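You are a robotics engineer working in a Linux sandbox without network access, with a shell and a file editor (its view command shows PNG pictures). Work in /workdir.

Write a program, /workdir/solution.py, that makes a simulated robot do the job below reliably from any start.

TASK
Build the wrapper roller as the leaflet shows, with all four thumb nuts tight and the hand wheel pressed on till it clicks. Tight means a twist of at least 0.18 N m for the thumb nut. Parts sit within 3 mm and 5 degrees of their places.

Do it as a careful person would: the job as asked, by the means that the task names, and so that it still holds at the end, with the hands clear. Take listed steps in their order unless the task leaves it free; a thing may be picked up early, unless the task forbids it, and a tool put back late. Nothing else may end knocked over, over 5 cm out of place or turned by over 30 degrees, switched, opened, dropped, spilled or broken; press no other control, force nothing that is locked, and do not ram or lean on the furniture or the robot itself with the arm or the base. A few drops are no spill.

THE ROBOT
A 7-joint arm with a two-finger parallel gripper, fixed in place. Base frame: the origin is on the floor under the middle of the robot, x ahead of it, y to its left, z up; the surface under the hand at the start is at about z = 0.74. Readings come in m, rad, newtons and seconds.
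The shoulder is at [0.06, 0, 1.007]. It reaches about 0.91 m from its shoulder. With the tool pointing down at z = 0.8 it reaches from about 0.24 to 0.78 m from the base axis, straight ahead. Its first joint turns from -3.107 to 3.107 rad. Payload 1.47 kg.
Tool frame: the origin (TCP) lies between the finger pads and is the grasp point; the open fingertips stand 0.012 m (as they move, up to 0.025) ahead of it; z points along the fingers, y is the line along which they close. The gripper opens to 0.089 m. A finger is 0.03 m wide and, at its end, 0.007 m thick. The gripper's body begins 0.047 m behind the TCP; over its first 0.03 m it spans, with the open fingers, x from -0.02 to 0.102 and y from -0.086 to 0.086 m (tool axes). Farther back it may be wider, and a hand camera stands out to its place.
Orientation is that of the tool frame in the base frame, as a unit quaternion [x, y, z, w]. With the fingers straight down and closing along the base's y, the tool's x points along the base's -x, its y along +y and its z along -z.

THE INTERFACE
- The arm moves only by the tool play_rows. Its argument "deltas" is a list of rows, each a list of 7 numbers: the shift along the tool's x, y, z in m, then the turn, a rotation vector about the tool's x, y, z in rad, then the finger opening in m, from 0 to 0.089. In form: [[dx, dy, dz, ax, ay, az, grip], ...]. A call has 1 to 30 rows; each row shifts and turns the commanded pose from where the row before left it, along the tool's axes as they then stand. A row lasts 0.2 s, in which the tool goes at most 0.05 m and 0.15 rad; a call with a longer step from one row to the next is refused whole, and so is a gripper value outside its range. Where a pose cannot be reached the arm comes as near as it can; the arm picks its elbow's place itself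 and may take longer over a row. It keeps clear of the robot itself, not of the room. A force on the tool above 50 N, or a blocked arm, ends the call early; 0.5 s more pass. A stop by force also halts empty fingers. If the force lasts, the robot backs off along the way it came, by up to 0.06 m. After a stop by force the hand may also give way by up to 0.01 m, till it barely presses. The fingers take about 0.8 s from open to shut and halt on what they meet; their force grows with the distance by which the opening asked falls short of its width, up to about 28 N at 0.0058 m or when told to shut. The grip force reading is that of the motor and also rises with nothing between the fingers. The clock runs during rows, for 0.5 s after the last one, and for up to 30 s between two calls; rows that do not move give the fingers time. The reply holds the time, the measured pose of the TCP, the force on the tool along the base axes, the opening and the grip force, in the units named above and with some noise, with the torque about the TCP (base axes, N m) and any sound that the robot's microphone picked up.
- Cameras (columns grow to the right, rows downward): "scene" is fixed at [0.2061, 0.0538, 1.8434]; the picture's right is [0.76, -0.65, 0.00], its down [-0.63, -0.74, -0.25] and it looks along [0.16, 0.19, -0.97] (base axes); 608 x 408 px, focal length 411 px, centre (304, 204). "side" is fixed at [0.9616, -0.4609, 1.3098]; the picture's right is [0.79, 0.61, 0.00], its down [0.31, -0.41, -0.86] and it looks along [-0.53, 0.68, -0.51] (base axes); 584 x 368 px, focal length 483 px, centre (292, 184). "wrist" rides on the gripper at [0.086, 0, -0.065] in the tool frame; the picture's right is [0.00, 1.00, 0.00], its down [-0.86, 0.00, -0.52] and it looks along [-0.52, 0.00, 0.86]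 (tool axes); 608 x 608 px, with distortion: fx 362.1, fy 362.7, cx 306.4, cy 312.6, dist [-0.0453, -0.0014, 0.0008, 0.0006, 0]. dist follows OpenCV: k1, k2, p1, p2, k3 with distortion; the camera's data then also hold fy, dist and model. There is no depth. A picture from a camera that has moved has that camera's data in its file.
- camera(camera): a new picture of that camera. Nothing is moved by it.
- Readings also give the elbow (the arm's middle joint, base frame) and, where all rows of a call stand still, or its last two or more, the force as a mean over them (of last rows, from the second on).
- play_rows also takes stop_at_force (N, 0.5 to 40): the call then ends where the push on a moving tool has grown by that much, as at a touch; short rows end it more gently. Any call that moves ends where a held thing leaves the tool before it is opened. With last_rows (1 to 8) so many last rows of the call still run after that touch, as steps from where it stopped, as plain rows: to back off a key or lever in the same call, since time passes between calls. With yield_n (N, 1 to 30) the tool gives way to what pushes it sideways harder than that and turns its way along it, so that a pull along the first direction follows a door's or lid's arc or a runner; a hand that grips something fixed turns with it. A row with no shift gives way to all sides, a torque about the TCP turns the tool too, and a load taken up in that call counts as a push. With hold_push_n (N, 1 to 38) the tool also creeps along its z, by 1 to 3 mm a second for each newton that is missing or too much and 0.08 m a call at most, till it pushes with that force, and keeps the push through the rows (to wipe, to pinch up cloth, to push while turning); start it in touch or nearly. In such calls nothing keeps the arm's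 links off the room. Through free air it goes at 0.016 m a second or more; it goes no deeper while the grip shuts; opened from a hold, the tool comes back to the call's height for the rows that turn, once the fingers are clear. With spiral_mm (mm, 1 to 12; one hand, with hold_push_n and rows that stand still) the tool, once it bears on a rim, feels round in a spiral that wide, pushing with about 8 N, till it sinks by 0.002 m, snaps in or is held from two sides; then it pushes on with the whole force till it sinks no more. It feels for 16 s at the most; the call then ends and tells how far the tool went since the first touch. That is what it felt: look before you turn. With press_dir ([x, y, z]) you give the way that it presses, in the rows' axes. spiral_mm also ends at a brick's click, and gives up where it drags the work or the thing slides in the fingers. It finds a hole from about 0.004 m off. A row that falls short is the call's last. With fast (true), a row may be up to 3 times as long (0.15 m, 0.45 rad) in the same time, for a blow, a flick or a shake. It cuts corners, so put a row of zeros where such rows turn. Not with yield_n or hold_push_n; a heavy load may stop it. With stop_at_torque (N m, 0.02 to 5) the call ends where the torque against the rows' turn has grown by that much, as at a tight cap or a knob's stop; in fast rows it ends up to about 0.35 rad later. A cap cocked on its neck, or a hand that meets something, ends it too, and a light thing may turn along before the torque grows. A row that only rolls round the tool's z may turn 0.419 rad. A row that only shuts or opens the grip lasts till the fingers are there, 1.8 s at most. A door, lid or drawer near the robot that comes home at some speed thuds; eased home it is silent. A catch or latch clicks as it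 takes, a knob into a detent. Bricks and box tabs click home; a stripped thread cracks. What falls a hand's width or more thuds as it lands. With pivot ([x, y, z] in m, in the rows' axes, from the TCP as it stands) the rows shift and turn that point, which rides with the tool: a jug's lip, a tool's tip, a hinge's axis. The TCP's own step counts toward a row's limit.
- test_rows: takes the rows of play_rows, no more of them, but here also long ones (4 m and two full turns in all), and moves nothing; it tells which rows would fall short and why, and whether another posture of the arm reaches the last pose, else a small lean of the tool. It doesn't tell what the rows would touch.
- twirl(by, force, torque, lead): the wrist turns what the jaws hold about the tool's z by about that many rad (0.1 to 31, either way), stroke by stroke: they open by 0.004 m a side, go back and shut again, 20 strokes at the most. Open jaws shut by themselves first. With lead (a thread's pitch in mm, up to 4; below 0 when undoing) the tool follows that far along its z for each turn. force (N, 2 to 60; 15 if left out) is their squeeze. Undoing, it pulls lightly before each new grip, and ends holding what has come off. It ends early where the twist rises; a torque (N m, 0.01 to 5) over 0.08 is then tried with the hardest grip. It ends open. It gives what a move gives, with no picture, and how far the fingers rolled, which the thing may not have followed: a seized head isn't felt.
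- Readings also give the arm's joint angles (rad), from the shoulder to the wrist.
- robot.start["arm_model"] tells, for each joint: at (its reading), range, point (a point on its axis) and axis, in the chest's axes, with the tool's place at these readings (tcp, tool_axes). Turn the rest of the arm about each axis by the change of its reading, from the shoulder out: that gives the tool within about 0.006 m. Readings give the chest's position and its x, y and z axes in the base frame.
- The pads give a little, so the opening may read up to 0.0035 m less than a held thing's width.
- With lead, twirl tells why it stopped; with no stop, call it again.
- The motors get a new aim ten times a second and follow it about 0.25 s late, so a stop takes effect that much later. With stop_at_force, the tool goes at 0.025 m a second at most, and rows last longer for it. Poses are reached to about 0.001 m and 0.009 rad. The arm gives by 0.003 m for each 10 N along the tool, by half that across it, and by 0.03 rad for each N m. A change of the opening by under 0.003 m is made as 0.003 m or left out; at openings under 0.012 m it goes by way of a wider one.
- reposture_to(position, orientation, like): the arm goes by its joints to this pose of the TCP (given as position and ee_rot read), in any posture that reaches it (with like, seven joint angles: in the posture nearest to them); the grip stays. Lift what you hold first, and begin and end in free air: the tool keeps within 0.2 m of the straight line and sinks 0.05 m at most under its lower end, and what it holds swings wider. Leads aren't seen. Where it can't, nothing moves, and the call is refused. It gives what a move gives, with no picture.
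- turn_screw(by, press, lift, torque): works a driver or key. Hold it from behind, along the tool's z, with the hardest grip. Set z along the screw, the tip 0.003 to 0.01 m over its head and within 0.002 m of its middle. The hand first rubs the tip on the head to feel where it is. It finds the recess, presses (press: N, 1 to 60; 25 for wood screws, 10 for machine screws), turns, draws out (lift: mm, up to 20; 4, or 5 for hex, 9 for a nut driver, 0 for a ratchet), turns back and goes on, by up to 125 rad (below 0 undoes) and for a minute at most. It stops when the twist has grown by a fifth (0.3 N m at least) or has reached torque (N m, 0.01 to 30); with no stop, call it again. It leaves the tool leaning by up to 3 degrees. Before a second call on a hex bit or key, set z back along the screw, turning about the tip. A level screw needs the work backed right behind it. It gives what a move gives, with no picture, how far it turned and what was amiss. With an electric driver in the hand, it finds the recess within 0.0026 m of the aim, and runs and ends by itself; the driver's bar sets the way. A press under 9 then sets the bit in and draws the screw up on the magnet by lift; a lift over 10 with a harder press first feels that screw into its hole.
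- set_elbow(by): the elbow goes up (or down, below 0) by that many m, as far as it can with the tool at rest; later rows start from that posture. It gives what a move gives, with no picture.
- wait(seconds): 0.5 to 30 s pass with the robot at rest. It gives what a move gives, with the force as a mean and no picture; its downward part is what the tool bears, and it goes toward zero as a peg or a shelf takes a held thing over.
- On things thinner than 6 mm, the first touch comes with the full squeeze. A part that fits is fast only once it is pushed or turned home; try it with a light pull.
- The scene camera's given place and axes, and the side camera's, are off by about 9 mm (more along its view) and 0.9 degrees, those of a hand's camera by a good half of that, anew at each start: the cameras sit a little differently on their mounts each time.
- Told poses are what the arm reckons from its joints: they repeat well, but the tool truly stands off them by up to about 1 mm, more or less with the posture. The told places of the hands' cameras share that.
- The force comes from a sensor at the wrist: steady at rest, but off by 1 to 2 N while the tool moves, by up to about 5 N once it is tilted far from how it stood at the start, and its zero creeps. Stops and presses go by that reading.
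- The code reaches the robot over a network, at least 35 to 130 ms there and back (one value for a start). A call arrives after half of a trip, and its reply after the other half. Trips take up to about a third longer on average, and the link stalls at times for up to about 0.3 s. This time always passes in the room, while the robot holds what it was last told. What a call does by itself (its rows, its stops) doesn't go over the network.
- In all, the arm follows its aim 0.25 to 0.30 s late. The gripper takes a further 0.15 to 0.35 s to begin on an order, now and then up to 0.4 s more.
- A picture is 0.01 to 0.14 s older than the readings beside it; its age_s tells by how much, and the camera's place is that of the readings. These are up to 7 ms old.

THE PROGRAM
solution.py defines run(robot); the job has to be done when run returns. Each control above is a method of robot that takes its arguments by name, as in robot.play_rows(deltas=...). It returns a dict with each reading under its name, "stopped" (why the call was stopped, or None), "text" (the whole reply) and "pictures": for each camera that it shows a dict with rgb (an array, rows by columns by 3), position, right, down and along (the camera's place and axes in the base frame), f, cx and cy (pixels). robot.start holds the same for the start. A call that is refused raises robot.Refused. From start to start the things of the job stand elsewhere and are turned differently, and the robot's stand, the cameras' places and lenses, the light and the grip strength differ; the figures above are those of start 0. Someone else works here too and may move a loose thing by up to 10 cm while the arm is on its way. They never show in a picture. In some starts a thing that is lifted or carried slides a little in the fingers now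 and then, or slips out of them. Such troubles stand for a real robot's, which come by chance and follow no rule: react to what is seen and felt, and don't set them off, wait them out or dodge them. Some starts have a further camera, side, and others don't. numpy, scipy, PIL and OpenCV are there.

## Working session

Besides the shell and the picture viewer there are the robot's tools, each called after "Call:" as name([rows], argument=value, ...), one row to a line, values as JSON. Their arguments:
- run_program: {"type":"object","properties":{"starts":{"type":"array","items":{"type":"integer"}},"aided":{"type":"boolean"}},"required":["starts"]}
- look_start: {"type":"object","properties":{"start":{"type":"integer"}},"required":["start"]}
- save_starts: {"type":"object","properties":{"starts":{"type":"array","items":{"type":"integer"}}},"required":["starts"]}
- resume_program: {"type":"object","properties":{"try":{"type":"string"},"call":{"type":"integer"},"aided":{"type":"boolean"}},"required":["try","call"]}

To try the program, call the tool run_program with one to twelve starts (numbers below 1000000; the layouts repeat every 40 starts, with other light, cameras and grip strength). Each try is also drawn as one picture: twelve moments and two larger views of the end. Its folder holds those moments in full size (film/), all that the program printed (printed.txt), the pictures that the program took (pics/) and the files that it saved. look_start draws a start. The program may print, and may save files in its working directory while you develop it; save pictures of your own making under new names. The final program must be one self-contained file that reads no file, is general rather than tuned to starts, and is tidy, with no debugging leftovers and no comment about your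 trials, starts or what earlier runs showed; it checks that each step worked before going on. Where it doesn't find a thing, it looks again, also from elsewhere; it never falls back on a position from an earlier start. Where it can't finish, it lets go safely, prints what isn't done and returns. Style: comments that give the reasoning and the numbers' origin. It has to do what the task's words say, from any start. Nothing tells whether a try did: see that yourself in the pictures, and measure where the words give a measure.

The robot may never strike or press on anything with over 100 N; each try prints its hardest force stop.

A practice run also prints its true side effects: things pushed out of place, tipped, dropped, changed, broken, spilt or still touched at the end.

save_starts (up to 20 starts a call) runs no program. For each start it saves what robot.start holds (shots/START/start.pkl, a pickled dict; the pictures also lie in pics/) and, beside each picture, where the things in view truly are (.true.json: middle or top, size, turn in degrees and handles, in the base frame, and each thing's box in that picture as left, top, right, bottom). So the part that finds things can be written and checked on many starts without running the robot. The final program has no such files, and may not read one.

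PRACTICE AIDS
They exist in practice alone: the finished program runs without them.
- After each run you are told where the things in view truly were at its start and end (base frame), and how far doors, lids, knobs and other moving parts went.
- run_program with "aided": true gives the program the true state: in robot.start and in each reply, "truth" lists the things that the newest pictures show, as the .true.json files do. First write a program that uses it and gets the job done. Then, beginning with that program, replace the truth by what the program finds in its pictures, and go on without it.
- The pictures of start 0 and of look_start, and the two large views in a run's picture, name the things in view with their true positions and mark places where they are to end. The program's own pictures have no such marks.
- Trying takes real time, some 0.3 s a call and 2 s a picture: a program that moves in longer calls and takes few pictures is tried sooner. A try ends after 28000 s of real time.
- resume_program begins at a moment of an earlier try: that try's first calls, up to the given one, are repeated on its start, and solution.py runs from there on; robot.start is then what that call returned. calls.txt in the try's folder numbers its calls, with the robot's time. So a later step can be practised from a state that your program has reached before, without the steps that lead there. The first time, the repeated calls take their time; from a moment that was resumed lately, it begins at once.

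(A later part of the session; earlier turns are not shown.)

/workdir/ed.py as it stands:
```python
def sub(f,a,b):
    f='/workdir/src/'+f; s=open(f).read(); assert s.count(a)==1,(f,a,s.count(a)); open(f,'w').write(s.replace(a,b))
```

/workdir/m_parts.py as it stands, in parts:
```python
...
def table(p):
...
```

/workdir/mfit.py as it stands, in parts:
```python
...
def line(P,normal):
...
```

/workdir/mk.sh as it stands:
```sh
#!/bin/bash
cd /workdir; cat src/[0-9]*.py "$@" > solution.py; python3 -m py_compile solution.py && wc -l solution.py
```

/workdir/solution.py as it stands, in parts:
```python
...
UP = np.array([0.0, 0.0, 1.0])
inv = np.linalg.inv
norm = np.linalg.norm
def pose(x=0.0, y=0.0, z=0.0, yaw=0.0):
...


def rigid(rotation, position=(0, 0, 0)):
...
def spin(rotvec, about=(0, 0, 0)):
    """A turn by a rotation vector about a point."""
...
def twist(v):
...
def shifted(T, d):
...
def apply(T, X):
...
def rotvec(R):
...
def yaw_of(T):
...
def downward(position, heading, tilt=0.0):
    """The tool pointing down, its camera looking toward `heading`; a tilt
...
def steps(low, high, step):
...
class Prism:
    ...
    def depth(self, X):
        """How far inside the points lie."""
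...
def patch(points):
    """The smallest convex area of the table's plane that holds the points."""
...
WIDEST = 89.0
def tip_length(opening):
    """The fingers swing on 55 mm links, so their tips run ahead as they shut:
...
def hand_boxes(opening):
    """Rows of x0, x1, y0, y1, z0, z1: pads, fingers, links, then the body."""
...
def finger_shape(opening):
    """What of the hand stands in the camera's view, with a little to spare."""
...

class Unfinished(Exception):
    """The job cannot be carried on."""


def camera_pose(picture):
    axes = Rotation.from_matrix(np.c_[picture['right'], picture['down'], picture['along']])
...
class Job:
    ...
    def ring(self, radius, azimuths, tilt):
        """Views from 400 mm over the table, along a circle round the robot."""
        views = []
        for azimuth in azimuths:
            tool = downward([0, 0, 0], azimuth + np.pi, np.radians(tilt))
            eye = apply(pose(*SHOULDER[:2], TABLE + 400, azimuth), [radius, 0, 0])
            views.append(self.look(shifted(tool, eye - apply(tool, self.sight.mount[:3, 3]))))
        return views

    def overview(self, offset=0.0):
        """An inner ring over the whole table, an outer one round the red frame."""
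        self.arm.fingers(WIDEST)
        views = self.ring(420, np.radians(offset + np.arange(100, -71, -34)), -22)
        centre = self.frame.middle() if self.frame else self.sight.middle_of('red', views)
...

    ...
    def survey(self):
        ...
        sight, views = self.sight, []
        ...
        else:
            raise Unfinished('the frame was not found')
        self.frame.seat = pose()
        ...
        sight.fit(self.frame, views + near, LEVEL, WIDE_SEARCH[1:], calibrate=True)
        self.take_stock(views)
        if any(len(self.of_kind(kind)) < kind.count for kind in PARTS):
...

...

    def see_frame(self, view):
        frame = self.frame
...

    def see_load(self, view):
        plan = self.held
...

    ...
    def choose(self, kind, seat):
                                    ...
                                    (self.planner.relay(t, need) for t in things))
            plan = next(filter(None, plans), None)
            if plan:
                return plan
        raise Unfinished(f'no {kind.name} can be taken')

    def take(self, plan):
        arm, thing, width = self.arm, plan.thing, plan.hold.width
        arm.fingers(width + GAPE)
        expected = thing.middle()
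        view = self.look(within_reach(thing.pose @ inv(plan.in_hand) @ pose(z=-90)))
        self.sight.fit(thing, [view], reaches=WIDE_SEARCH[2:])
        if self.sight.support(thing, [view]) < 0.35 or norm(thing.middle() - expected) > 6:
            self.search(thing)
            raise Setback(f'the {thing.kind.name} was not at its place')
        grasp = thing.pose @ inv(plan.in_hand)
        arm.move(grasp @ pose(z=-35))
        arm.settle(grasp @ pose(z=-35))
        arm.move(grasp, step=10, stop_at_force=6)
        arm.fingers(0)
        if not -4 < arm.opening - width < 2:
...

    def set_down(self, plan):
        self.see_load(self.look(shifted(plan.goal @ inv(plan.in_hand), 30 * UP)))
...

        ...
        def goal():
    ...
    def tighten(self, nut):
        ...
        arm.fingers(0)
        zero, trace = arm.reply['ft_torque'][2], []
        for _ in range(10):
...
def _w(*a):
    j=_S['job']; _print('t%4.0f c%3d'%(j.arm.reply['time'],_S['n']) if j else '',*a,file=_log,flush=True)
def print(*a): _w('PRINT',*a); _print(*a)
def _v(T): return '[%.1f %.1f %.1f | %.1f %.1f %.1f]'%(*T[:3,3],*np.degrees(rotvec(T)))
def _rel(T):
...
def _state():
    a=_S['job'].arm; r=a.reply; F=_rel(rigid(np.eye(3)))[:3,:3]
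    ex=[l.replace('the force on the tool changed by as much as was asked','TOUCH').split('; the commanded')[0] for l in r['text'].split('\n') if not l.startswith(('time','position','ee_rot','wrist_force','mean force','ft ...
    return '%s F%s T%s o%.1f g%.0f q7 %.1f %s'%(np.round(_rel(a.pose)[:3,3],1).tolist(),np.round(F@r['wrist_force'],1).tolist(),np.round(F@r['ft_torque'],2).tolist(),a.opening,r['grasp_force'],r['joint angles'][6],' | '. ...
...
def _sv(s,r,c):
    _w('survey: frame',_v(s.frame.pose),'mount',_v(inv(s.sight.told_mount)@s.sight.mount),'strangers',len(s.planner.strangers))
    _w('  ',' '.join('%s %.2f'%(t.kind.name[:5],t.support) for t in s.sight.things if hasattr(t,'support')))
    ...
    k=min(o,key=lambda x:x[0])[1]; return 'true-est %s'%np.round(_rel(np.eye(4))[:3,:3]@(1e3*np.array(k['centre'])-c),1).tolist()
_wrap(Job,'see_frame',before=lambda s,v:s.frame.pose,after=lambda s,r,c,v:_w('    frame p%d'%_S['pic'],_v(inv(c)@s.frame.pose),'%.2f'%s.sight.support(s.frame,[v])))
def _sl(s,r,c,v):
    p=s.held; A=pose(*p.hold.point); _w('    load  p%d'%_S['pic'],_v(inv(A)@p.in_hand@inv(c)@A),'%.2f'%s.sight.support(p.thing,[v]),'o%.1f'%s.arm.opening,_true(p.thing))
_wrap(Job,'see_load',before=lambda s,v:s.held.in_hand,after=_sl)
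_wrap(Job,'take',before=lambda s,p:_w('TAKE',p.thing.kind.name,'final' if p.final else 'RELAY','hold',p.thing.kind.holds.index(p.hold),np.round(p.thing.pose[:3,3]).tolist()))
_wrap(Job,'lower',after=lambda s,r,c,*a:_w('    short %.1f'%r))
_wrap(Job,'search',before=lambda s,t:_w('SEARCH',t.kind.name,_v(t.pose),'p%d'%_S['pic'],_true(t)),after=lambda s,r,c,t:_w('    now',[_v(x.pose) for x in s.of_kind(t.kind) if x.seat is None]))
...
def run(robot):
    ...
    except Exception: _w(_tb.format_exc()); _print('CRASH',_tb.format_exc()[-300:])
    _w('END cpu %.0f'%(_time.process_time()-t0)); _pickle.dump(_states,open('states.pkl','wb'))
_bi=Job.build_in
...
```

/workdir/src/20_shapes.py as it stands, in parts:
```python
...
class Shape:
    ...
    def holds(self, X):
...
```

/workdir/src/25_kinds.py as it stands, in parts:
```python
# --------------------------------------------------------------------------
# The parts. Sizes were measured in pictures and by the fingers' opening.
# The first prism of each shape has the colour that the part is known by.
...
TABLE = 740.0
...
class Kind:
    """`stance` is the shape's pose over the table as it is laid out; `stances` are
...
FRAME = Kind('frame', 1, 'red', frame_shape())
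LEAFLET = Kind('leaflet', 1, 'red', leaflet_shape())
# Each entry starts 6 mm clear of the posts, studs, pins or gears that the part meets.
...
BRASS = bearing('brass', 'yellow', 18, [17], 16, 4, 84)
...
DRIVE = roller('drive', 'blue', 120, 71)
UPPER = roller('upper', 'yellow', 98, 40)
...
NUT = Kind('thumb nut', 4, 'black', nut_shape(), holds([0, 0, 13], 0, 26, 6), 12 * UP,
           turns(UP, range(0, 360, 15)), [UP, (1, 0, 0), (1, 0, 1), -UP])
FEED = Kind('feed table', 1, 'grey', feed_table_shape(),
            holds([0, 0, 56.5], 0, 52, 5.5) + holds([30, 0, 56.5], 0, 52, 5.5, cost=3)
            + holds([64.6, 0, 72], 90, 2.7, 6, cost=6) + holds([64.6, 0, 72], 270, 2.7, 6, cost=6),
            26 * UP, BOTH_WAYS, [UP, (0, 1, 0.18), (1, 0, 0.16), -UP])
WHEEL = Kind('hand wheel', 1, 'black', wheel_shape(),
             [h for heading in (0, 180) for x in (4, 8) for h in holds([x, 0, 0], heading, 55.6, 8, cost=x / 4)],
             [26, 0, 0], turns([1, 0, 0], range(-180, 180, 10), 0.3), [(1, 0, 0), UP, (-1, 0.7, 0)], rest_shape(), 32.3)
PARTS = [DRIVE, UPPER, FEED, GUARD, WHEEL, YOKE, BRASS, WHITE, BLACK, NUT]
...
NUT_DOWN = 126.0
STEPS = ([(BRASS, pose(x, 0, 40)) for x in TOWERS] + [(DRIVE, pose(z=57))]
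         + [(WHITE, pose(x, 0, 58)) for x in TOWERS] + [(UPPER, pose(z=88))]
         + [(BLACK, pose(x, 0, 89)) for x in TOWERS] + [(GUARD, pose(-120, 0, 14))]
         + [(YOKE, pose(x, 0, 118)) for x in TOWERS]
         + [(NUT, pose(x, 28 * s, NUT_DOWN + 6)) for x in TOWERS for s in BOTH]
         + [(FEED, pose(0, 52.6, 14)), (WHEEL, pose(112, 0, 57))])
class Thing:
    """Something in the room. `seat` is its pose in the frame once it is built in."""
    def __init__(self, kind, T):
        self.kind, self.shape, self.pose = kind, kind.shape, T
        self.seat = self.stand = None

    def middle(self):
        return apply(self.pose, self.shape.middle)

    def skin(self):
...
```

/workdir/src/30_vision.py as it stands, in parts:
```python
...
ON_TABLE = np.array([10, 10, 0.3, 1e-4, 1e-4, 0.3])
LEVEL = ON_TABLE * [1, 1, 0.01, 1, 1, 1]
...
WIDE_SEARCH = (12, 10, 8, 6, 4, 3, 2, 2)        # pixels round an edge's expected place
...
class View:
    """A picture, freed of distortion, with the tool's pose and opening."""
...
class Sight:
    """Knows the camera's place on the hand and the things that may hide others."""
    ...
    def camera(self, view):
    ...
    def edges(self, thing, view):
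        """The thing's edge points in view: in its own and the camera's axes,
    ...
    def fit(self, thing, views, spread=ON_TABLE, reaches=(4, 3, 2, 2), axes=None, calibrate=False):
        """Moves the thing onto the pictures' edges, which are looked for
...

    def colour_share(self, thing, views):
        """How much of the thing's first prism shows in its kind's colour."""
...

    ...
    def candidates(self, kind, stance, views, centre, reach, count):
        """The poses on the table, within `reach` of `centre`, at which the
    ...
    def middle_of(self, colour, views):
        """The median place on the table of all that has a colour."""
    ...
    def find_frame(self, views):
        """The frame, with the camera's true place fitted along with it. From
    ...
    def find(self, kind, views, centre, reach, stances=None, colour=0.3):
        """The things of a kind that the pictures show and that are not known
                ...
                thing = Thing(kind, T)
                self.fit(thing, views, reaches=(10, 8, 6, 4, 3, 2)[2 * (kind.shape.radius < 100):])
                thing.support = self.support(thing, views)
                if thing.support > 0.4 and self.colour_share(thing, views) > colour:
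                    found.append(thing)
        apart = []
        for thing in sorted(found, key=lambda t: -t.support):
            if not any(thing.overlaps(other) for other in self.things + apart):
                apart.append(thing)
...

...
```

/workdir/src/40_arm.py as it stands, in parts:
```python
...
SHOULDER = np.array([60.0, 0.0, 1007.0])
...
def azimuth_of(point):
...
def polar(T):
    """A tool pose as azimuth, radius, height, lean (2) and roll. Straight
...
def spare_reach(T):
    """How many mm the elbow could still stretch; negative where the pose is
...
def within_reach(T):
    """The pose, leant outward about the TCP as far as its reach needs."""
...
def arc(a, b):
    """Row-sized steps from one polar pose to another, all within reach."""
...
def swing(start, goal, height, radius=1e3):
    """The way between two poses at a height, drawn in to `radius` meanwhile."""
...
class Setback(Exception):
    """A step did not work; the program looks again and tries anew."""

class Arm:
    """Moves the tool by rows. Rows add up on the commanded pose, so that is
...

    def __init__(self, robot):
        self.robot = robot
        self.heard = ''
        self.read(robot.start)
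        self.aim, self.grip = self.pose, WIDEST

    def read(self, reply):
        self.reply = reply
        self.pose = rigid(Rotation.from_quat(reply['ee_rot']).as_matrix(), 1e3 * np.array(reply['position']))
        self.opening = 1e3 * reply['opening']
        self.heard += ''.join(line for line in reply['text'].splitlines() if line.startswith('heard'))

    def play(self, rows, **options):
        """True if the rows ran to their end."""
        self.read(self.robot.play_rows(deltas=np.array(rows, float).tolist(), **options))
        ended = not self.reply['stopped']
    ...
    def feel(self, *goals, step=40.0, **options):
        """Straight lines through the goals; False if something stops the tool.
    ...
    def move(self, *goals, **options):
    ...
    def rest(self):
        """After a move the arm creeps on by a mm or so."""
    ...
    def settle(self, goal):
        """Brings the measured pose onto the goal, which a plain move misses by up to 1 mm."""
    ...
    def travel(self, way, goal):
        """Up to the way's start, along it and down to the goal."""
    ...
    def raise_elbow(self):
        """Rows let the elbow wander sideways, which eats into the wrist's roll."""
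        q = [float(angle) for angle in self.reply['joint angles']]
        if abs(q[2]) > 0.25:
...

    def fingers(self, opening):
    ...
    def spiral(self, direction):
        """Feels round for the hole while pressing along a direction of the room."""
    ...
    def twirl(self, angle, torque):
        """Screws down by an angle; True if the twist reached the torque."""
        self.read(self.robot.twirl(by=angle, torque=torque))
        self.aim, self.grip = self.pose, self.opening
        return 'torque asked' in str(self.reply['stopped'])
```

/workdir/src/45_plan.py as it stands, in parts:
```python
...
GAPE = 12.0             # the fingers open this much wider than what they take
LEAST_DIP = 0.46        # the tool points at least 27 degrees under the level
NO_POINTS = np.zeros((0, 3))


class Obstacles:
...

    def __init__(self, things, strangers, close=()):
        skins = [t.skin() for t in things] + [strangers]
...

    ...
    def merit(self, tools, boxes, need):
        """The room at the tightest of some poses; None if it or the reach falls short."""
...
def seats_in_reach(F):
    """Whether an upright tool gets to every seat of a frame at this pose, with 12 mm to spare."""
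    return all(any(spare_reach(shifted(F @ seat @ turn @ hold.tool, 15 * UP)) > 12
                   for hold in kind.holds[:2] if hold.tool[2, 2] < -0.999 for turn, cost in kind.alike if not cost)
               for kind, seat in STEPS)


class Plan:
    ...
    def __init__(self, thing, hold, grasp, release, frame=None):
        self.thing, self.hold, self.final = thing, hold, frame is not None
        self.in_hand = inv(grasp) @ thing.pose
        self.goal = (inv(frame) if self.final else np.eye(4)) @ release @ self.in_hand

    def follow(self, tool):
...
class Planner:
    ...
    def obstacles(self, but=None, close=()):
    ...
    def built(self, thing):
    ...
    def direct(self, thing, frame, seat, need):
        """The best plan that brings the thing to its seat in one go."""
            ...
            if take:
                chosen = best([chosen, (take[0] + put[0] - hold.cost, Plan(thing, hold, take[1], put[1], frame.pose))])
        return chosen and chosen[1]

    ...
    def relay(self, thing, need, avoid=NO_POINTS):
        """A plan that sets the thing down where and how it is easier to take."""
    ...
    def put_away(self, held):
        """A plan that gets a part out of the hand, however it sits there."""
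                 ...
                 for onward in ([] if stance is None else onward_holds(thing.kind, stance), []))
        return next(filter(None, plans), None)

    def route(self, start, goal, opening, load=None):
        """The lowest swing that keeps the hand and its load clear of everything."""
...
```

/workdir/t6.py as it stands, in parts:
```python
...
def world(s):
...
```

```bash
cd /workdir; cp src/50_job.py v/50_job_draft1.py
cat > src/48_scout.py <<'EOF'


# --------------------------------------------------------------------------
# Looking round
# --------------------------------------------------------------------------

# The pads fix a held part across the fingers; along them it can slide and swing.
IN_HAND = np.array([4, 0.4, 4, 0.005, 0.15, 0.008])
AS_TAKEN = np.array([0.7, 0.3, 0.7, 0.005, 0.02, 0.008])
# The arm's own error of about 1 mm shows as a shift of the frame.
FRAME_SPREAD = np.array([2, 2, 0.7, 1e-4, 1e-4, 0.01])
ANYHOW = np.array([5, 5, 5, 0.2, 0.2, 0.2])
PLATE = FRAME.shape.prisms[0]


class Unfinished(Exception):
    """The job cannot be carried on."""


def camera_pose(picture):
    axes = Rotation.from_matrix(np.c_[picture['right'], picture['down'], picture['along']])
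    return rigid(axes.as_matrix(), 1e3 * np.array(picture['position']))


class Scout:
    """Moves the wrist camera about and keeps track of where everything is."""

    def __init__(self, robot):
        self.robot, self.arm = robot, Arm(robot)
        self.sight = Sight(inv(self.arm.pose) @ camera_pose(robot.start['pictures']['wrist']))
        self.planner = Planner(self.sight)
        self.frame = self.view = None
        self.held = None        # the plan whose part is in the hand
        self.lost_at = None     # where a part has gone missing

    def go(self, goal):
        load = self.held and self.held.follow(self.arm.aim)
        self.arm.travel(self.planner.route(self.arm.aim, goal, self.arm.opening, load), goal)

    def look(self, tool=None):
        if tool is not None:
            self.go(tool)
        self.arm.rest()
        picture = self.robot.camera(camera='wrist')['pictures']['wrist']
        self.view = View(picture, camera_pose(picture) @ inv(self.sight.told_mount), self.arm.opening)
        if self.held:
            self.held.follow(self.view.tool)
        return self.view

    def ring(self, radius, azimuths, tilt):
        """Views from 400 mm over the table, along a circle round the robot."""
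        views = []
        for azimuth in azimuths:
            tool = downward([0, 0, 0], azimuth + np.pi, np.radians(tilt))
            eye = apply(pose(*SHOULDER[:2], TABLE + 400, azimuth), [radius, 0, 0])
            views.append(self.look(shifted(tool, eye - apply(tool, self.sight.mount[:3, 3]))))
        return views

    def overview(self, offset):
        """An inner ring over the whole table, an outer one round the red frame."""
        views = self.ring(420, np.radians(offset + np.arange(100, -71, -34)), -22)
        centre = self.frame.middle() if self.frame else self.sight.middle_of('red', views)
        return views + self.ring(600, azimuth_of(centre) + np.radians(offset + np.arange(-42, 55, 24)), -26)

    def views_of(self, target, distance, headings, tilts=(0, -10, 10, -20, 20, -30, -40)):
        eyes = [next(self.planner.eyes(target, distance, tilts, [heading]), None) for heading in headings]
        return [self.look(tool) for tool in eyes if tool is not None]

    def loose(self, kinds=PARTS):
        return [t for t in self.sight.things if t.kind in kinds and t.seat is None]

    def lacking(self, kind):
        return kind.count - sum(t.kind is kind for t in self.sight.things)

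    def add(self, thing):
        self.sight.things.append(thing)
        if thing.kind.stand and abs(thing.pose[2, 3] - TABLE - thing.kind.stance[2, 3]) < 2:
            thing.stand = Thing(Kind('stand', 1, None, thing.kind.stand), thing.pose)
            self.sight.things.append(thing.stand)

    def survey(self):
        """Finds the frame, learns from it how the camera really sits, then finds the parts."""
        sight, views = self.sight, []
        self.arm.fingers(WIDEST)
        for offset in (0, -15):
            views += self.overview(offset)
            self.frame = sight.find_frame(views)
            if self.frame:
                break
        else:
            raise Unfinished('the frame was not found')
        self.frame.seat = pose()
        sight.things.append(self.frame)
        sight.things += sight.find(LEAFLET, views, 1.15 * self.frame.middle(), 300, colour=0.15)[:1]
        near = self.views_of(self.frame.pose[:3, 3] + 60 * UP, 240, (300, 240, 180, 120, 60))
        sight.fit(self.frame, views + near, LEVEL, WIDE_SEARCH[1:], calibrate=True)
        for again in (False, True):
            if again and any(map(self.lacking, PARTS)):
                views += self.overview(-15)
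            for kind in filter(self.lacking, PARTS):
                for thing in sight.find(kind, views, 0.9 * self.frame.middle(), 560)[:self.lacking(kind)]:
                    self.add(thing)
        laid_out = np.vstack([t.skin() for t in sight.things if t.kind is not LEAFLET])
        self.planner.patch = patch(laid_out)
        self.planner.strangers = sight.strangers(views, patch(np.vstack([laid_out, [0, 0, 0]])))

    def lose(self, thing):
        self.sight.things.remove(thing)
        self.lost_at = np.r_[thing.middle()[:2], TABLE]

    def take_stock(self, views, centre, reach):
        """Checks the loose parts in view, as a falling one may have knocked
        them. Then looks for all that lack, lying anyhow on the table or the plate."""
        sight = self.sight
        for thing in self.loose():
            if sum(sight.edges(thing, view)[3].sum() for view in views) > 60:
                was = thing.middle()
                sight.fit(thing, views)
                if sight.support(thing, views) < 0.45:
                    sight.things.remove(thing)
                thing.unsure |= norm(thing.middle() - was) > 3
        strangers = cKDTree(self.planner.strangers[:, :2])
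        for kind, floor in itertools.product(PARTS, (0, 14)):
            if self.lacking(kind):
                stances = [shifted(T, floor * UP) for T in kind.stances + [kind.stance] * bool(kind.stand)]
                found = sight.find(kind, views, *((self.frame.middle(), 150) if floor else (centre, reach)), stances)
                found = [t for t in found if strangers.query(t.middle()[:2])[0] > 10 and self.floor_at(t.middle()) == floor]
                for thing in found[:self.lacking(kind)]:
                    thing.unsure = True
                    self.add(thing)

    def floor_at(self, point):
        return 14 * (PLATE.depth(apply(inv(self.frame.pose), [[*point[:2], TABLE + 7]]))[0] > 0)

    def search(self, kind):
        """Looks round the place where a part went missing, then over the whole table."""
        self.arm.fingers(WIDEST)
        if self.lost_at is not None:
            self.take_stock(self.views_of(self.lost_at, 340, (280, 215, 145, 80)), self.lost_at, 230)
        self.lost_at = None
        for offset in (0, -15):
            if self.lacking(kind):
                self.take_stock(self.overview(offset), 0.9 * self.frame.middle(), 560)
        if not self.loose([kind]):
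            raise Unfinished(f'no {kind.name} was found')

    def examine(self, thing):
        """Near, slanting views settle how a part lies."""
        sight, kind, middle = self.sight, thing.kind, thing.middle()
        self.arm.fingers(WIDEST)
        views = self.views_of(middle, 130 + 1.2 * thing.shape.radius, (320, 250, 180, 110, 40), (20, 10, 0, -10, -20, -30))
        place = pose(*middle[:2], TABLE + self.floor_at(middle))
        starts = [place @ pose(yaw=yaw) @ pose(*-apply(T, thing.shape.middle)[:2]) @ T
                  for T in kind.stances for yaw in np.radians(range(0, 360, 30))]
        sight.best_fit(thing, views, [thing.pose] + starts, ON_TABLE)
        level, support = thing.pose, sight.support(thing, views)
        # It may also lean on something.
        if sight.best_fit(thing, views, [level], ANYHOW) < support + 0.06:
            thing.pose = level
        # A bearing's outline is the same upside down; only its grooves differ.
        ends = [thing.pose @ spin([angle, 0, 0], thing.shape.middle) for angle in (0, np.pi)]
        thing.unsure = False
        if sight.best_fit(thing, views, ends, reaches=()) < 0.4:
            self.lose(thing)
            raise Setback(f'the {kind.name} was not at its place')

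    def see_frame(self, view):
        """Brings the frame's pose up to date; if it has been moved, finds it anew."""
        sight, frame = self.sight, self.frame
        level = pose(*frame.pose[:2, 3], TABLE, yaw_of(frame.pose))
        moved = sight.best_fit(frame, [view], [level], FRAME_SPREAD) < 0.4
        if moved:
            views = self.views_of(frame.middle(), 330, (260, 180, 100))
            starts = [T @ spin(turn * UP, frame.shape.middle) for turn in (0, np.pi)
                      for T in sight.candidates(FRAME, FRAME.stance, views, frame.middle(), 160, 2)]
            sight.best_fit(frame, views, [level] + starts, LEVEL, WIDE_SEARCH)
        for thing in sight.things:
            if thing.seat is not None:
                thing.pose = frame.pose @ thing.seat
        if moved:
            raise Setback('the frame was not at its place')

    def see_load(self, view):
        """Finds how the part sits in the fingers. One view tells its distance only to
        a few mm, so the pose in which it was taken counts unless it has clearly slid."""
        sight, plan, thing = self.sight, self.held, self.held.thing
        axes, taken = view.tool @ pose(*plan.hold.point), view.tool @ plan.as_taken
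        steady = sight.best_fit(thing, [view], [taken], AS_TAKEN, axes=axes), thing.pose
        slides = itertools.product((0, -6, 6), (0, -6, 6), (0, -0.2, 0.2))
        starts = [axes @ twist([x, 0, z, 0, swing, 0]) @ inv(axes) @ taken for x, z, swing in slides]
        slid = sight.best_fit(thing, [view], starts, IN_HAND, axes=axes), thing.pose
        gain = 0.2 if norm(apply(steady[1], thing.shape.middle) - apply(taken, thing.shape.middle)) < 2.5 else 0
        thing.pose = slid[1] if slid[0] > steady[0] + gain else steady[1]
        plan.in_hand = inv(view.tool) @ thing.pose

    def inspect(self, thing):
        """Looks at a part that was let go at its seat, from where most of it shows.
        Returns how far it is out of place, or None if it is not to be seen."""
        sight = self.sight

        def in_view(tool):
            view = copy.copy(self.view)
            view.tool, view.fingers = tool, finger_shape(WIDEST)
            return sight.edges(thing, view)[3].sum()

        self.arm.fingers(WIDEST)
        eyes = self.planner.eyes(thing.middle(), 150 + thing.shape.radius, (0, 15), range(40, 321, 20))
        out = thing.kind.entry / norm(thing.kind.entry)
        spread, verdict = np.r_[0.7 + 4 * out, 0.03, 0.03, 0.03], None
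        for eye in sorted(eyes, key=in_view, reverse=True)[:7:3]:
            view = self.look(eye)
            self.see_frame(view)
            seated = thing.pose
            axes = rigid(self.frame.pose[:3, :3], thing.middle())
            home = sight.best_fit(thing, [view], [seated], spread, (4, 3, 2, 2), axes), thing.pose
            starts = [shifted(seated, d * axes[:3, :3] @ out) for d in steps(4, norm(thing.kind.entry), 4)]
            proud = sight.best_fit(thing, [view], starts, spread, (4, 3, 2, 2), axes), thing.pose
            support, thing.pose = proud if proud[0] > home[0] + 0.1 else home
            verdict = norm(thing.middle() - axes[:3, 3]) if support > 0.35 else None
            if verdict is not None and verdict < 2.5:
                thing.pose = seated
                break
        return verdict
EOF
cat > src/50_job.py <<'EOF'


# --------------------------------------------------------------------------
# Building
# --------------------------------------------------------------------------

TWIST = 0.25            # N m; leaves a margin over the 0.18 that are asked


class Job(Scout):
    def __init__(self, robot):
        super().__init__(robot)
        self.placed = None      # the plan whose part was let go at the present seat

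    def choose(self, kind, seat):
        """Best a part goes straight to its seat; else it is set down where
        it is handier; else a neighbour is cleared out of the way."""
        planner, things = self.planner, sorted(self.loose([kind]), key=lambda t: t.relays)
        plans = itertools.chain(
            (planner.direct(t, self.frame, seat, 1.5 if t.relays else 5) for t in things),
            (planner.relay(t, 5) for t in things),
            (planner.direct(t, self.frame, seat, 1.5) for t in things),
            (planner.relay(t, 1.5) for t in things),
            (planner.relay(t, 1.5, near) for near in (things[0].skin(), self.frame.skin())
             for t in self.loose() if t.kind is not kind and cKDTree(near).query(t.middle())[0] < 90))
        plan = next(filter(None, plans), None)
        if not plan:
            raise Unfinished(f'no {kind.name} can be taken')
        return plan

    def take(self, plan):
        """Looks at the part once more from 90 mm off, grips it and lifts it."""
        arm, thing = self.arm, plan.thing
        arm.fingers(plan.hold.width + GAPE)
        expected = thing.middle()
        view = self.look(within_reach(plan.grasp() @ pose(z=-90)))
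        support = self.sight.best_fit(thing, [view], [thing.pose], ON_TABLE)
        if support < 0.35 or norm(thing.middle() - expected) > 6:
            self.lose(thing)
            raise Setback(f'the {thing.kind.name} was not at its place')
        arm.move(plan.grasp() @ pose(z=-35), stop_at_force=8)
        arm.settle(plan.grasp() @ pose(z=-35))
        try:
            self.grip(plan)
        except Setback:
            thing.unsure = True
            raise
        arm.move(shifted(arm.aim, 25 * UP), step=10)

    def grip(self, plan):
        self.arm.move(plan.grasp(), step=10, stop_at_force=6)
        self.arm.fingers(0)
        if abs(self.arm.opening - plan.hold.width) > min(4, 0.7 * plan.hold.width):
            raise Setback(f'the fingers missed the {plan.thing.kind.name}')
        self.held, self.arm.load = plan, self.arm.opening

    def lower(self, goal, along, force=8):
        """Moves on till the touch; returns how far the tool stands short of the goal."""
        self.arm.feel(shifted(goal, 3 * along), step=5, stop_at_force=force)
        return (goal[:3, 3] - self.arm.pose[:3, 3]) @ along

    def release(self, gape):
        width, self.arm.load, self.held = self.arm.load, 0, None
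        self.arm.fingers(width + gape)

    def set_down(self, plan):
        self.held, thing = plan, plan.thing
        self.see_load(self.look(within_reach(shifted(plan.release(), 30 * UP))))
        self.arm.move(shifted(plan.release(), 12 * UP), stop_at_force=6)
        self.lower(plan.release(), -UP, 4)
        self.release(GAPE)
        thing.pose, thing.stand, thing.unsure = plan.goal, None, True
        thing.relays += 1
        self.arm.move(self.arm.aim @ pose(z=-35), step=15)

    def insert(self, plan):
        """Lines the part up over its seat, by two looks at it and the frame together."""
        arm, entry = self.arm, self.frame.pose[:3, :3] @ plan.thing.kind.entry
        plan.tries += 1
        self.go(within_reach(shifted(plan.release(), entry + 25 * UP)))
        for _ in range(2):
            view = self.look()
            self.see_frame(view)
            self.see_load(view)
            arm.move(shifted(plan.release(), entry), step=10, stop_at_force=6)
        if not self.planner.built(plan.thing).merit([plan.release()], hand_boxes(plan.hold.width + 1), 0.5):
            raise Setback(f'the {plan.thing.kind.name} has slid too far in the fingers')
        arm.settle(shifted(plan.release(), entry))
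        self.push_home(plan)

    def push_home(self, plan):
        """Where the part catches on a rim, a spiral finds the way in."""
        arm, kind = self.arm, plan.thing.kind
        along = -self.frame.pose[:3, :3] @ kind.entry / norm(kind.entry)
        # The palm may meet a stud when the brass bearing is deep in its slot; it slides the rest.
        slack = {BRASS: 18, DRIVE: 5, UPPER: 5}.get(kind, 2.5)
        arm.heard = ''
        for force in (12, 16, 20) if kind is WHEEL else (8, 8, 10):
            short = self.lower(plan.release(), along, force)
            if short >= slack and 'snap' not in arm.heard:
                arm.spiral(along)
                short = (plan.release() - arm.pose)[:3, 3] @ along
            if 'snap' in arm.heard if kind is WHEEL else short < slack:
                break
        else:
            # What does not come out again under a light pull is let go and looked at.
            if arm.feel(shifted(arm.aim, -(norm(kind.entry) - short) * along), step=3, stop_at_force=8):
                raise Setback(f'the {kind.name} did not go home')
        # Less room is left beside the feed table than beside the others.
        self.release(3.5 if kind is FEED else 6)
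        self.place(plan)
        arm.move(shifted(arm.aim, (40 if kind is WHEEL else kind.entry[2] + 12) * UP), step=15)

    def place(self, plan):
        self.placed, plan.thing.seat, plan.thing.pose = plan, plan.goal, self.frame.pose @ plan.goal

    def push_again(self, plan):
        """Grips a part that stands proud of its seat and pushes once more."""
        self.arm.fingers(plan.hold.width + 6)
        self.go(shifted(plan.grasp(), 45 * UP))
        self.grip(plan)
        self.placed = plan.thing.seat = None
        self.push_home(plan)

    def over_stud(self, nut, tips, heading):
        return downward(apply(self.frame.pose, [*nut.seat[:2, 3], tips + tip_length(26)]), heading)

    def tighten(self, nut):
        """Twirls the nut down, two turns at a time. The fingertips stay 2 mm over
        the yoke's block, which leaves them 4 mm of the nut at the end."""
        arm, tips, heading = self.arm, 139.8, azimuth_of(nut.middle()) + np.pi
        arm.fingers(38)
        self.go(self.over_stud(nut, 160, heading))
        for _ in range(9):
            arm.fingers(max(arm.grip, 38))
            arm.move(*arc(polar(arm.aim), polar(self.over_stud(nut, tips, heading))), step=10)
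            arm.settle(self.over_stud(nut, tips, heading))
            stop = arm.twirl(4 * np.pi, TWIST)
            if 'nothing' in stop:
                tips -= 1.5
            elif stop:
                if self.is_tight(nut):
                    nut.seat[2, 3], nut.tight = NUT_DOWN, True
                    return arm.move(shifted(arm.aim, 35 * UP), step=15)
                tips += 0.7
        raise Setback('a thumb nut did not come tight')

    def is_tight(self, nut):
        """Measures the twist with a deep grip, for which there is room beside the
        yoke's block as long as the fingers close within 13 degrees of the rollers' axis."""
        arm = self.arm
        heading = min(yaw_of(self.frame.pose) + np.radians([103, 283]),
                      key=lambda h: abs(polar(self.over_stud(nut, 142, h))[5] + 0.2))
        arm.fingers(38)
        arm.move(*arc(polar(arm.aim), polar(self.over_stud(nut, 142, heading))))
        arm.settle(self.over_stud(nut, 142, heading))
        arm.move(self.over_stud(nut, 133.5, heading), step=5, stop_at_force=5)
        zero = arm.reply['ft_torque'][2]
        arm.fingers(0)
        for _ in range(10):
            arm.move(arm.aim @ spin([0, 0, 0.045]))
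            arm.rest()
            tight = arm.reply['ft_torque'][2] - zero > TWIST
            if tight:
                break
        arm.fingers(38)
        arm.move(shifted(arm.aim, 9 * UP), step=5)
        return tight

    def draw_frame_in(self):
        """Hooks the fingertips behind the plate and slides the frame within reach."""
        arm, frame = self.arm, self.frame
        hook, pull = self.planner.pull(frame)
        swept = np.vstack([frame.skin() + share * pull for share in (0, 0.5, 1)])
        for thing in self.loose():
            plan = patch(swept).depth(thing.skin()).max() > -10 and self.planner.relay(thing, 1.5, swept)
            if plan and thing.relays < 2:
                self.take(plan)
                return self.set_down(plan)
        arm.fingers(HOOK_OPENING)
        self.see_frame(self.look(within_reach(shifted(hook, 90 * UP))))
        hook, pull = self.planner.pull(frame)
        arm.move(shifted(hook, 25 * UP), stop_at_force=8)
        arm.settle(shifted(hook, 25 * UP))
        arm.move(hook, step=5, stop_at_force=5)
        way = pull / norm(pull)
        arm.feel(shifted(hook, pull + HOOK_GAP * way), step=3, stop_at_force=35)
        frame.pose = shifted(frame.pose, max(0, (arm.pose - hook)[:3, 3] @ way - HOOK_GAP) * way)
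        arm.move(shifted(arm.pose, -10 * way), step=5)
        arm.move(shifted(arm.aim, 90 * UP), step=15)
        self.see_frame(self.look())

    def back_off(self):
        """After a setback: notes a loss, and gets the hand into free air."""
        arm, plan = self.arm, self.held
        if plan and not arm.load:
            self.held, thing = None, plan.follow(arm.pose)
            if plan.frame and norm((arm.pose - plan.release())[:2, 3]) < 10:
                self.place(plan)
            else:
                self.lose(thing)
        elif not plan:
            arm.fingers(max(arm.grip, arm.opening + 6))
        if arm.pose[2, 3] < TABLE + 200:
            arm.feel(within_reach(shifted(arm.aim, 40 * UP)), step=10)

    def advance(self, kind, seat):
        """Does what a step needs next, as things stand; True once it is seen to be done."""
        if self.held:
            if self.held.frame and self.held.tries < 2:
                self.insert(self.held)
            else:
                self.set_down(self.planner.put_away(self.held))
        elif self.placed:
            thing = self.placed.thing
            offset = self.inspect(thing)
            if offset is None:
                self.placed = None
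                self.lose(thing)
            elif kind is NUT and not (thing.tight and offset < 2.5):
                self.tighten(thing)
            elif offset >= 2.5:
                self.push_again(self.placed)
            else:
                self.placed = None
                return True
        elif self.lost_at is not None or not self.loose([kind]):
            self.search(kind)
        elif any(t.unsure for t in self.loose([kind])):
            self.examine(next(t for t in self.loose([kind]) if t.unsure))
        elif not seats_in_reach(self.frame.pose) and self.planner.pull(self.frame):
            self.draw_frame_in()
        else:
            plan = self.choose(kind, seat)
            self.take(plan)
            if not plan.frame:
                self.set_down(plan)
        return False

    def build_in(self, kind, seat):
        troubled = False
        for _ in range(40):
            try:
                if troubled:
                    troubled = False
                    self.back_off()
                if self.advance(kind, seat):
                    return
            except (Setback, self.robot.Refused) as setback:
                print(f'Setback: {setback}')
                troubled = True
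        raise Unfinished(f'the {kind.name} could not be built in')

    def withdraw(self):
        """Sets down what the hand still holds, and takes the hand clear."""
        with contextlib.suppress(Setback, Unfinished, self.robot.Refused):
            if self.held and self.arm.load:
                self.set_down(self.planner.put_away(self.held))
        self.arm.load = 0
        self.arm.feel(within_reach(shifted(self.arm.aim, 60 * UP)))


def run(robot):
    job, undone = Job(robot), list(STEPS)
    try:
        job.survey()
        while undone:
            job.build_in(*undone[0])
            undone.pop(0)
        print('The wrapper roller is built.')
    except (Setback, Unfinished, robot.Refused) as reason:
        print(f"Stopped: {reason}. Not done: {', '.join(kind.name for kind, _ in undone)}.")
    job.withdraw()
EOF
python3 - <<'EOF'
from ed import sub
sub('src/25_kinds.py','''        self.seat = self.stand = None
''','''        self.seat = self.stand = None
        self.unsure = self.tight = False
        self.relays = 0
''')
sub('src/30_vision.py','''    def colour_share(self''','''    def best_fit(self, thing, views, starts, spread=ON_TABLE, reaches=WIDE_SEARCH[2:], axes=None):
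        """Fits from each start and leaves the thing at the best; returns its support."""
        options = []
        for thing.pose in starts:
            self.fit(thing, views, spread, reaches, axes)
            options.append((self.support(thing, views), thing.pose))
        support, thing.pose = max(options, key=lambda o: o[0])
        return support

    def colour_share(self''')
sub('src/30_vision.py','''                self.fit(thing, views, reaches=(10, 8, 6, 4, 3, 2)[2 * (kind.shape.radius < 100):])
                thing.support = self.support(thing, views)
                if thing.support > 0.4 and self.colour_share(thing, views) > colour:
                    found.append(thing)
        apart = []
        for thing in sorted(found, key=lambda t: -t.support):
''','''                support = self.best_fit(thing, views, [T], reaches=(10, 8, 6, 4, 3, 2)[2 * (kind.shape.radius < 100):])
                if support > 0.4 and self.colour_share(thing, views) > colour:
                    found.append((support, thing))
        apart = []
        for _, thing in sorted(found, key=lambda o: -o[0]):
''')
sub('src/40_arm.py','''        self.heard = ''
        self.read''','''        self.heard = ''
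        self.load = 0.0         # the width of what the fingers hold
        self.read''')
sub('src/40_arm.py','''if line.startswith('heard'))
''','''if line.startswith('heard'))
        if self.load and (self.opening < self.load / 2 or 'left the tool' in str(reply.get('stopped'))):
            self.load, self.aim = 0.0, self.pose
            raise Setback('a part slipped out of the fingers')
''')
sub('src/40_arm.py','''"""Screws down by an angle; True if the twist reached the torque."""''','''"""Screws down by an angle; returns why it ended early, if it did."""''')
sub('src/40_arm.py','''return 'torque asked' in str(self.reply['stopped'])''','''return self.reply['stopped'] or \'\'''')
sub('src/45_plan.py','''        self.thing, self.hold, self.final = thing, hold, frame is not None
        self.in_hand = inv(grasp) @ thing.pose
        self.goal = (inv(frame) if self.final else np.eye(4)) @ release @ self.in_hand
''','''        self.thing, self.hold, self.frame, self.tries = thing, hold, frame, 0
        self.in_hand = self.as_taken = inv(grasp) @ thing.pose
        self.goal = (inv(frame.pose) if frame else pose()) @ release @ self.in_hand

    def grasp(self):
        return self.thing.pose @ inv(self.in_hand)

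    def release(self):
        return (self.frame.pose if self.frame else pose()) @ self.goal @ inv(self.in_hand)
''')
sub('src/45_plan.py','put[1], frame.pose))','put[1], frame))')
sub('src/45_plan.py','''        return next(filter(None, plans), None)

''','''        plan = next(filter(None, plans), None)
        if not plan:
            raise Unfinished(f'there is no place for the {thing.kind.name}')
        return plan

    def pull(self, frame):
        """The tool's pose with its fingertips behind the frame's plate, and the least
        pull that brings all seats within reach; None if there is no such way."""
        side = np.sign((frame.pose[:3, 3] - SHOULDER) @ frame.pose[:3, 1])
        inward, around = -side * frame.pose[:3, 1], self.obstacles(close=[frame])
        distances = [d + 3 for d in steps(0, 120, 3) if seats_in_reach(shifted(frame.pose, d * inward))]
        behind = apply(frame.pose, [-5, side * ((side * PLATE.corners[:, 1]).max() + HOOK_GAP + 3), 3])
        for lean in np.radians([20, 25, 15, 30, 10, 35]) if distances else []:
            tool = downward(behind, np.arctan2(inward[1], inward[0]), -lean) @ pose(15, 0, -tip_length(HOOK_OPENING))
            if around.merit([tool, shifted(tool, 25 * UP)], hand_boxes(HOOK_OPENING), 5):
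                return tool, distances[0] * inward
        return None

''')
sub('src/45_plan.py','''NO_POINTS = np.zeros((0, 3))
''','''HOOK_OPENING, HOOK_GAP = 50.0, 10.0     # the fingers, as they go down behind the frame's plate
NO_POINTS = np.zeros((0, 3))
''')
sub('src/48_scout.py','''PLATE = FRAME.shape.prisms[0]


class Unfinished(Exception):
    """The job cannot be carried on."""
''','')
sub('src/40_arm.py','''class Arm:''','''class Unfinished(Exception):
    """The job cannot be carried on."""


class Arm:''')
sub('src/25_kinds.py','''LEAFLET = Kind''','''PLATE = FRAME.shape.prisms[0]
LEAFLET = Kind''')
EOF
cat > src/x_log.py <<'EOF'


import time as _time, pickle as _pickle, traceback as _tb
_log=open('log.txt','w'); _S=dict(job=None,pic=0,truth=None,n=0,fits=[]); _print=print
def _w(*a):
    j=_S['job']; _print('t%4.0f c%3d'%(j.arm.reply['time'],_S['n']) if j else '',*a,file=_log,flush=True)
def print(*a): _w('PRINT',*a); _print(*a)
def _v(T): return '[%.1f %.1f %.1f | %.1f %.1f %.1f]'%(*T[:3,3],*np.degrees(rotvec(T)))
def _u(t): return '%s(%.0f %.0f %.0f up %.2f %.2f %.2f)'%(t.kind.name[:5],*t.middle(),*t.pose[2,:3])
def _rel(T):
    j=_S['job']; return inv(j.frame.pose)@T if j.frame else T
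def _state(r):
    F=_rel(rigid(np.eye(3)))
    ex=[l.replace('the force on the tool changed by as much as was asked','TOUCH').split('; the commanded')[0] for l in r['text'].split('\n') if not l.startswith(('time','position','ee_rot','wrist_force','mean force','ft_torque','opening','grasp_force','joint','elbow','chest','truth'))]
    return '%s F%s T%s o%.1f q7 %.1f %s'%(np.round(apply(F,1e3*np.array(r['position'])),1).tolist(),np.round(F[:3,:3]@r['wrist_force'],1).tolist(),np.round(F[:3,:3]@r['ft_torque'],2).tolist(),1e3*r['opening'],r['joint angles'][6],' | '.join(ex))
def _wrap(cls,name,before=None,after=None):
    f=getattr(cls,name)
    def g(self,*a,**k):
        c=before(self,*a,**k) if before else None
        r=f(self,*a,**k)
        if after: after(self,r,c,*a,**k)
        return r
    setattr(cls,name,g)
class _Robot:
    def __init__(s,r): s.r=r; s.start=r.start; s.Refused=r.Refused
    def __getattr__(s,n):
        def g(**k):
            r=getattr(s.r,n)(**k); _S['n']+=1
            if n=='camera': _S['pic']+=1; _S['truth']=r.get('truth')
            elif r['stopped'] or 'heard' in r['text'] or n=='twirl': _w('    stop',_state(r))
            elif n=='wait' and _S.get('tq') is not None: _S['tq'].append(r['ft_torque'][2])
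            return r
        return g
def _init(s,r,c,robot): _S['job']=s
_wrap(Job,'__init__',after=_init)
_wrap(Arm,'fingers',after=lambda s,r,c,o:o==0 and _w('    shut',_state(s.reply)))
def _sv(s,r,c):
    _w('survey: frame',_v(s.frame.pose),'mount',_v(inv(s.sight.told_mount)@s.sight.mount),'strangers',len(s.planner.strangers),'lacking',[k.name for k in PARTS if s.lacking(k)],'leaflet',any(t.kind is LEAFLET for t in s.sight.things))
_wrap(Job,'survey',after=_sv)
_states=[]
def _look(s,r,c,*a):
    _states.append(dict(pic=_S['pic'],tool=r.tool,opening=s.arm.opening,mount=s.sight.mount,told=s.sight.told_mount,truth=_S['truth'],call=_S['n'],strangers=s.planner.strangers if _S['pic']<22 else None,
        things=[(t.kind.name,t.pose,t.seat is not None,bool(s.held and s.held.thing is t)) for t in s.sight.things]))
_wrap(Job,'look',after=_look)
_wrap(Sight,'best_fit',after=lambda s,r,c,*a,**k:_S['fits'].append(r))
def _f(n): return ' '.join('%.2f'%x for x in _S['fits'][-n:])
def _true(t,T=None,R=None):
    c=apply(t.pose if T is None else T,t.shape.middle); o=[(norm(1e3*np.array(k['centre'])-c),k) for k in _S['truth'] or [] if t.kind.name.split()[-1] in k['name']]
    if not o or min(x[0] for x in o)>200: return ''
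    k=min(o,key=lambda x:x[0])[1]; return 'true %s'%np.round((_rel(np.eye(4))[:3,:3] if R is None else R)@(1e3*np.array(k['centre'])-c),1).tolist()
_wrap(Job,'see_frame',before=lambda s,v:s.frame.pose,after=lambda s,r,c,v:_w('    frame p%d'%_S['pic'],_v(inv(c)@s.frame.pose),_f(1)))
def _sl(s,r,c,v):
    p=s.held; A=pose(*p.hold.point); _w('    load  p%d'%_S['pic'],_v(inv(A)@p.in_hand@inv(p.as_taken)@A),_f(2),'o%.1f'%s.arm.opening,_true(p.thing,v.tool@p.as_taken,v.tool[:3,:3].T))
_wrap(Job,'see_load',after=_sl)
_wrap(Job,'take',before=lambda s,p:_w('TAKE',_u(p.thing),'final' if p.frame else 'RELAY','hold w%.0f c%.1f lean %.0f'%(p.hold.width,p.hold.cost,np.degrees(np.arccos(-p.grasp()[2,2].clip(-1,1))))))
_wrap(Job,'grip',before=lambda s,p:_w('    aim   p%d'%_S['pic'],_f(1),_true(p.thing)))
_wrap(Job,'lower',after=lambda s,r,c,*a:_w('    short %.1f'%r))
_wrap(Job,'lose',before=lambda s,t:_w('LOSE',_u(t),'p%d'%_S['pic'],_f(1),_true(t)))
_wrap(Job,'take_stock',before=lambda s,*a:list(s.sight.things),after=lambda s,r,c,*a:_w('STOCK p%d gone'%_S['pic'],[_u(t) for t in c if t not in s.sight.things],'unsure',[_u(t)+_true(t) for t in s.loose() if t.unsure]))
_wrap(Job,'examine',after=lambda s,r,c,t:_w('EXAMINE p%d'%_S['pic'],_u(t),_f(3),_true(t)))
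_wrap(Job,'inspect',before=lambda s,t:_S['pic'],after=lambda s,r,c,t:_w('INSPECT p%d'%_S['pic'],t.kind.name[:5],'n%d'%(_S['pic']-c),'off',r if r is None else round(r,1),_f(2),_true(t)))
def _t0(s,n): _S['tq']=[]
def _t1(s,r,c,n): _w('    torque',np.round(_S['tq'],2).tolist(),r); _S['tq']=None
_wrap(Job,'is_tight',before=_t0,after=_t1)
for _n in ('draw_frame_in','push_again','set_down'): _wrap(Job,_n,before=lambda s,*a,_n=_n:_w(_n.upper()))
_run=run
def run(robot):
    t0=_time.process_time()
    try: _run(_Robot(robot))
    except Exception: _w(_tb.format_exc()); _print('CRASH',_tb.format_exc()[-300:])
    _w('END cpu %.0f'%(_time.process_time()-t0)); _pickle.dump(_states,open('states.pkl','wb'))
EOF
./mk.sh src/x_log.py
cat > t9.py <<'EOF'
from t6 import *
for s in range(20):
    S,P=world(s); f=S.things[0]; t0=time.time()
    ok=seats_in_reach(f.pose); r=None if ok else P.pull(f)
    if not ok: print(s,ok,r and (np.round(r[1],0),np.degrees(np.arccos(-r[0][2,2])).round()),'%.1fs'%(time.time()-t0))
EOF
export OMP_NUM_THREADS=1 OPENBLAS_NUM_THREADS=1; python3 t9.py; python3 -m pyflakes solution.py 2>&1 | head
```

```text
1768 solution.py
python3.13: No module named pyflakesTraceback (most recent call last):
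  File "<stdin>", line 2, in <module>
  File "/workdir/ed.py", line 2, in sub
    f='/workdir/src/'+f; s=open(f).read(); assert s.count(a)==1,(f,a,s.count(a)); open(f,'w').write(s.replace(a,b))
                           ~~~~^^^
FileNotFoundError: [Errno 2] No such file or directory: '/workdir/src/src/25_kinds.py'
Traceback (most recent call last):
  File "/workdir/t9.py", line 4, in <module>
    ok=seats_in_reach(f.pose); r=None if ok else P.pull(f)
                                                 ^^^^^^
AttributeError: 'Planner' object has no attribute 'pull'
```

```bash
cd /workdir; python3 - <<'EOF'
from ed import sub
sub('25_kinds.py','''        self.seat = self.stand = None
''','''        self.seat = self.stand = None
        self.unsure = self.tight = False
        self.relays = 0
''')
sub('30_vision.py','''    def colour_share(self''','''    def best_fit(self, thing, views, starts, spread=ON_TABLE, reaches=WIDE_SEARCH[2:], axes=None):
        """Fits from each start and leaves the thing at the best; returns its support."""
        options = []
        for start in starts:
            thing.pose = start
            self.fit(thing, views, spread, reaches, axes)
            options.append((self.support(thing, views), thing.pose))
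        support, thing.pose = max(options, key=lambda o: o[0])
        return support

    def colour_share(self''')
sub('30_vision.py','''                self.fit(thing, views, reaches=(10, 8, 6, 4, 3, 2)[2 * (kind.shape.radius < 100):])
                thing.support = self.support(thing, views)
                if thing.support > 0.4 and self.colour_share(thing, views) > colour:
                    found.append(thing)
        apart = []
        for thing in sorted(found, key=lambda t: -t.support):
''','''                support = self.best_fit(thing, views, [T], reaches=(10, 8, 6, 4, 3, 2)[2 * (kind.shape.radius < 100):])
                if support > 0.4 and self.colour_share(thing, views) > colour:
                    found.append((support, thing))
        apart = []
        for _, thing in sorted(found, key=lambda o: -o[0]):
''')
sub('40_arm.py','''        self.heard = ''
        self.read''','''        self.heard = ''
        self.load = 0.0         # the width of what the fingers hold
        self.read''')
sub('40_arm.py','''if line.startswith('heard'))
''','''if line.startswith('heard'))
        if self.load and (self.opening < self.load / 2 or 'left the tool' in str(reply['stopped'])):
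            self.load, self.aim = 0.0, self.pose
            raise Setback('a part slipped out of the fingers')
''')
sub('40_arm.py','''"""Screws down by an angle; True if the twist reached the torque."""''','''"""Screws down by an angle; returns why it ended early, if it did."""''')
sub('40_arm.py','''return 'torque asked' in str(self.reply['stopped'])''','''return self.reply['stopped'] or \'\'''')
sub('45_plan.py','''        self.thing, self.hold, self.final = thing, hold, frame is not None
        self.in_hand = inv(grasp) @ thing.pose
        self.goal = (inv(frame) if self.final else np.eye(4)) @ release @ self.in_hand
''','''        self.thing, self.hold, self.frame, self.tries = thing, hold, frame, 0
        self.in_hand = self.as_taken = inv(grasp) @ thing.pose
        self.goal = (inv(frame.pose) if frame else pose()) @ release @ self.in_hand

    def grasp(self):
        return self.thing.pose @ inv(self.in_hand)

    def release(self):
        return (self.frame.pose if self.frame else pose()) @ self.goal @ inv(self.in_hand)
''')
sub('45_plan.py','put[1], frame.pose))','put[1], frame))')
sub('45_plan.py','''        return next(filter(None, plans), None)

''','''        plan = next(filter(None, plans), None)
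        if not plan:
            raise Unfinished(f'there is no place for the {thing.kind.name}')
        return plan

    def pull(self, frame):
        """The tool's pose with its fingertips behind the frame's plate, and the least
        pull that brings all seats within reach; None if there is no such way."""
        side = np.sign((frame.pose[:3, 3] - SHOULDER) @ frame.pose[:3, 1])
        inward, around = -side * frame.pose[:3, 1], self.obstacles(close=[frame])
        distance = next((d + 3 for d in steps(0, 120, 3) if seats_in_reach(shifted(frame.pose, d * inward))), None)
        behind = apply(frame.pose, [-5, side * ((side * PLATE.corners[:, 1]).max() + HOOK_GAP + 3), 3])
        for lean in np.radians([20, 25, 15, 30, 10, 35]) if distance else []:
            tool = downward(behind, np.arctan2(inward[1], inward[0]), -lean) @ pose(15, 0, -tip_length(HOOK_OPENING))
            if around.merit([tool, shifted(tool, 25 * UP)], hand_boxes(HOOK_OPENING), 5):
                return tool, distance * inward
        return None

''')
sub('45_plan.py','''NO_POINTS = np.zeros((0, 3))
''','''HOOK_OPENING, HOOK_GAP = 50.0, 10.0     # the fingers, as they go down behind the frame's plate
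NO_POINTS = np.zeros((0, 3))
''')
sub('48_scout.py','''PLATE = FRAME.shape.prisms[0]


class Unfinished(Exception):
    """The job cannot be carried on."""
''','')
sub('40_arm.py','''class Arm:''','''class Unfinished(Exception):
    """The job cannot be carried on."""


class Arm:''')
sub('25_kinds.py','''LEAFLET = Kind''','''PLATE = FRAME.shape.prisms[0]
LEAFLET = Kind''')
EOF
./mk.sh src/x_log.py; export OMP_NUM_THREADS=1 OPENBLAS_NUM_THREADS=1; python3 t9.py
```

```text
1806 solution.py
9 False (array([-4., -4., -0.]), np.float64(20.0)) 0.0s
17 False (array([-39., -42.,   0.]), np.float64(20.0)) 0.1s
```

```bash
cd /workdir; python3 - <<'EOF'
from ed import sub
sub('45_plan.py','''    """Whether an upright tool gets to every seat of a frame at this pose, with 12 mm to spare."""
    return all(any(spare_reach(shifted(F @ seat @ turn @ hold.tool, 15 * UP)) > 12
                   for hold in kind.holds[:2] if hold.tool[2, 2] < -0.999 for turn, cost in kind.alike if not cost)
               for kind, seat in STEPS)
''','''    """Other parts can be put in with a leaning tool, but the nuts are twirled
    by an upright one; for that it should have 10 mm of reach to spare."""
    places = [apply(F @ seat, [0, 0, 35]) for kind, seat in STEPS if kind is NUT]
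    return all(spare_reach(downward(place, azimuth_of(place) + np.pi)) > 10 for place in places)
''')
EOF
./mk.sh src/x_log.py; export OMP_NUM_THREADS=1 OPENBLAS_NUM_THREADS=1; python3 t9.py; python3 - <<'EOF'
import sys; sys.path.insert(0,'/workdir')
from t6 import *
for s in range(20):
    S,P=world(s); F=S.things[0].pose
    pl=[apply(F @ seat, [0, 0, 35]) for kind, seat in STEPS if kind is NUT]
    print(s,round(min(spare_reach(downward(p, azimuth_of(p) + np.pi)) for p in pl)),end='; ')
EOF
```

```text
1806 solution.py
17 False (array([-35., -37.,   0.]), np.float64(20.0)) 0.0s
0 143; 1 122; 2 96; 3 137; 4 54; 5 134; 6 127; 7 122; 8 93; 9 13; 10 16; 11 90; 12 67; 13 29; 14 76; 15 59; 16 158; 17 -32; 18 24; 19 160; 
```

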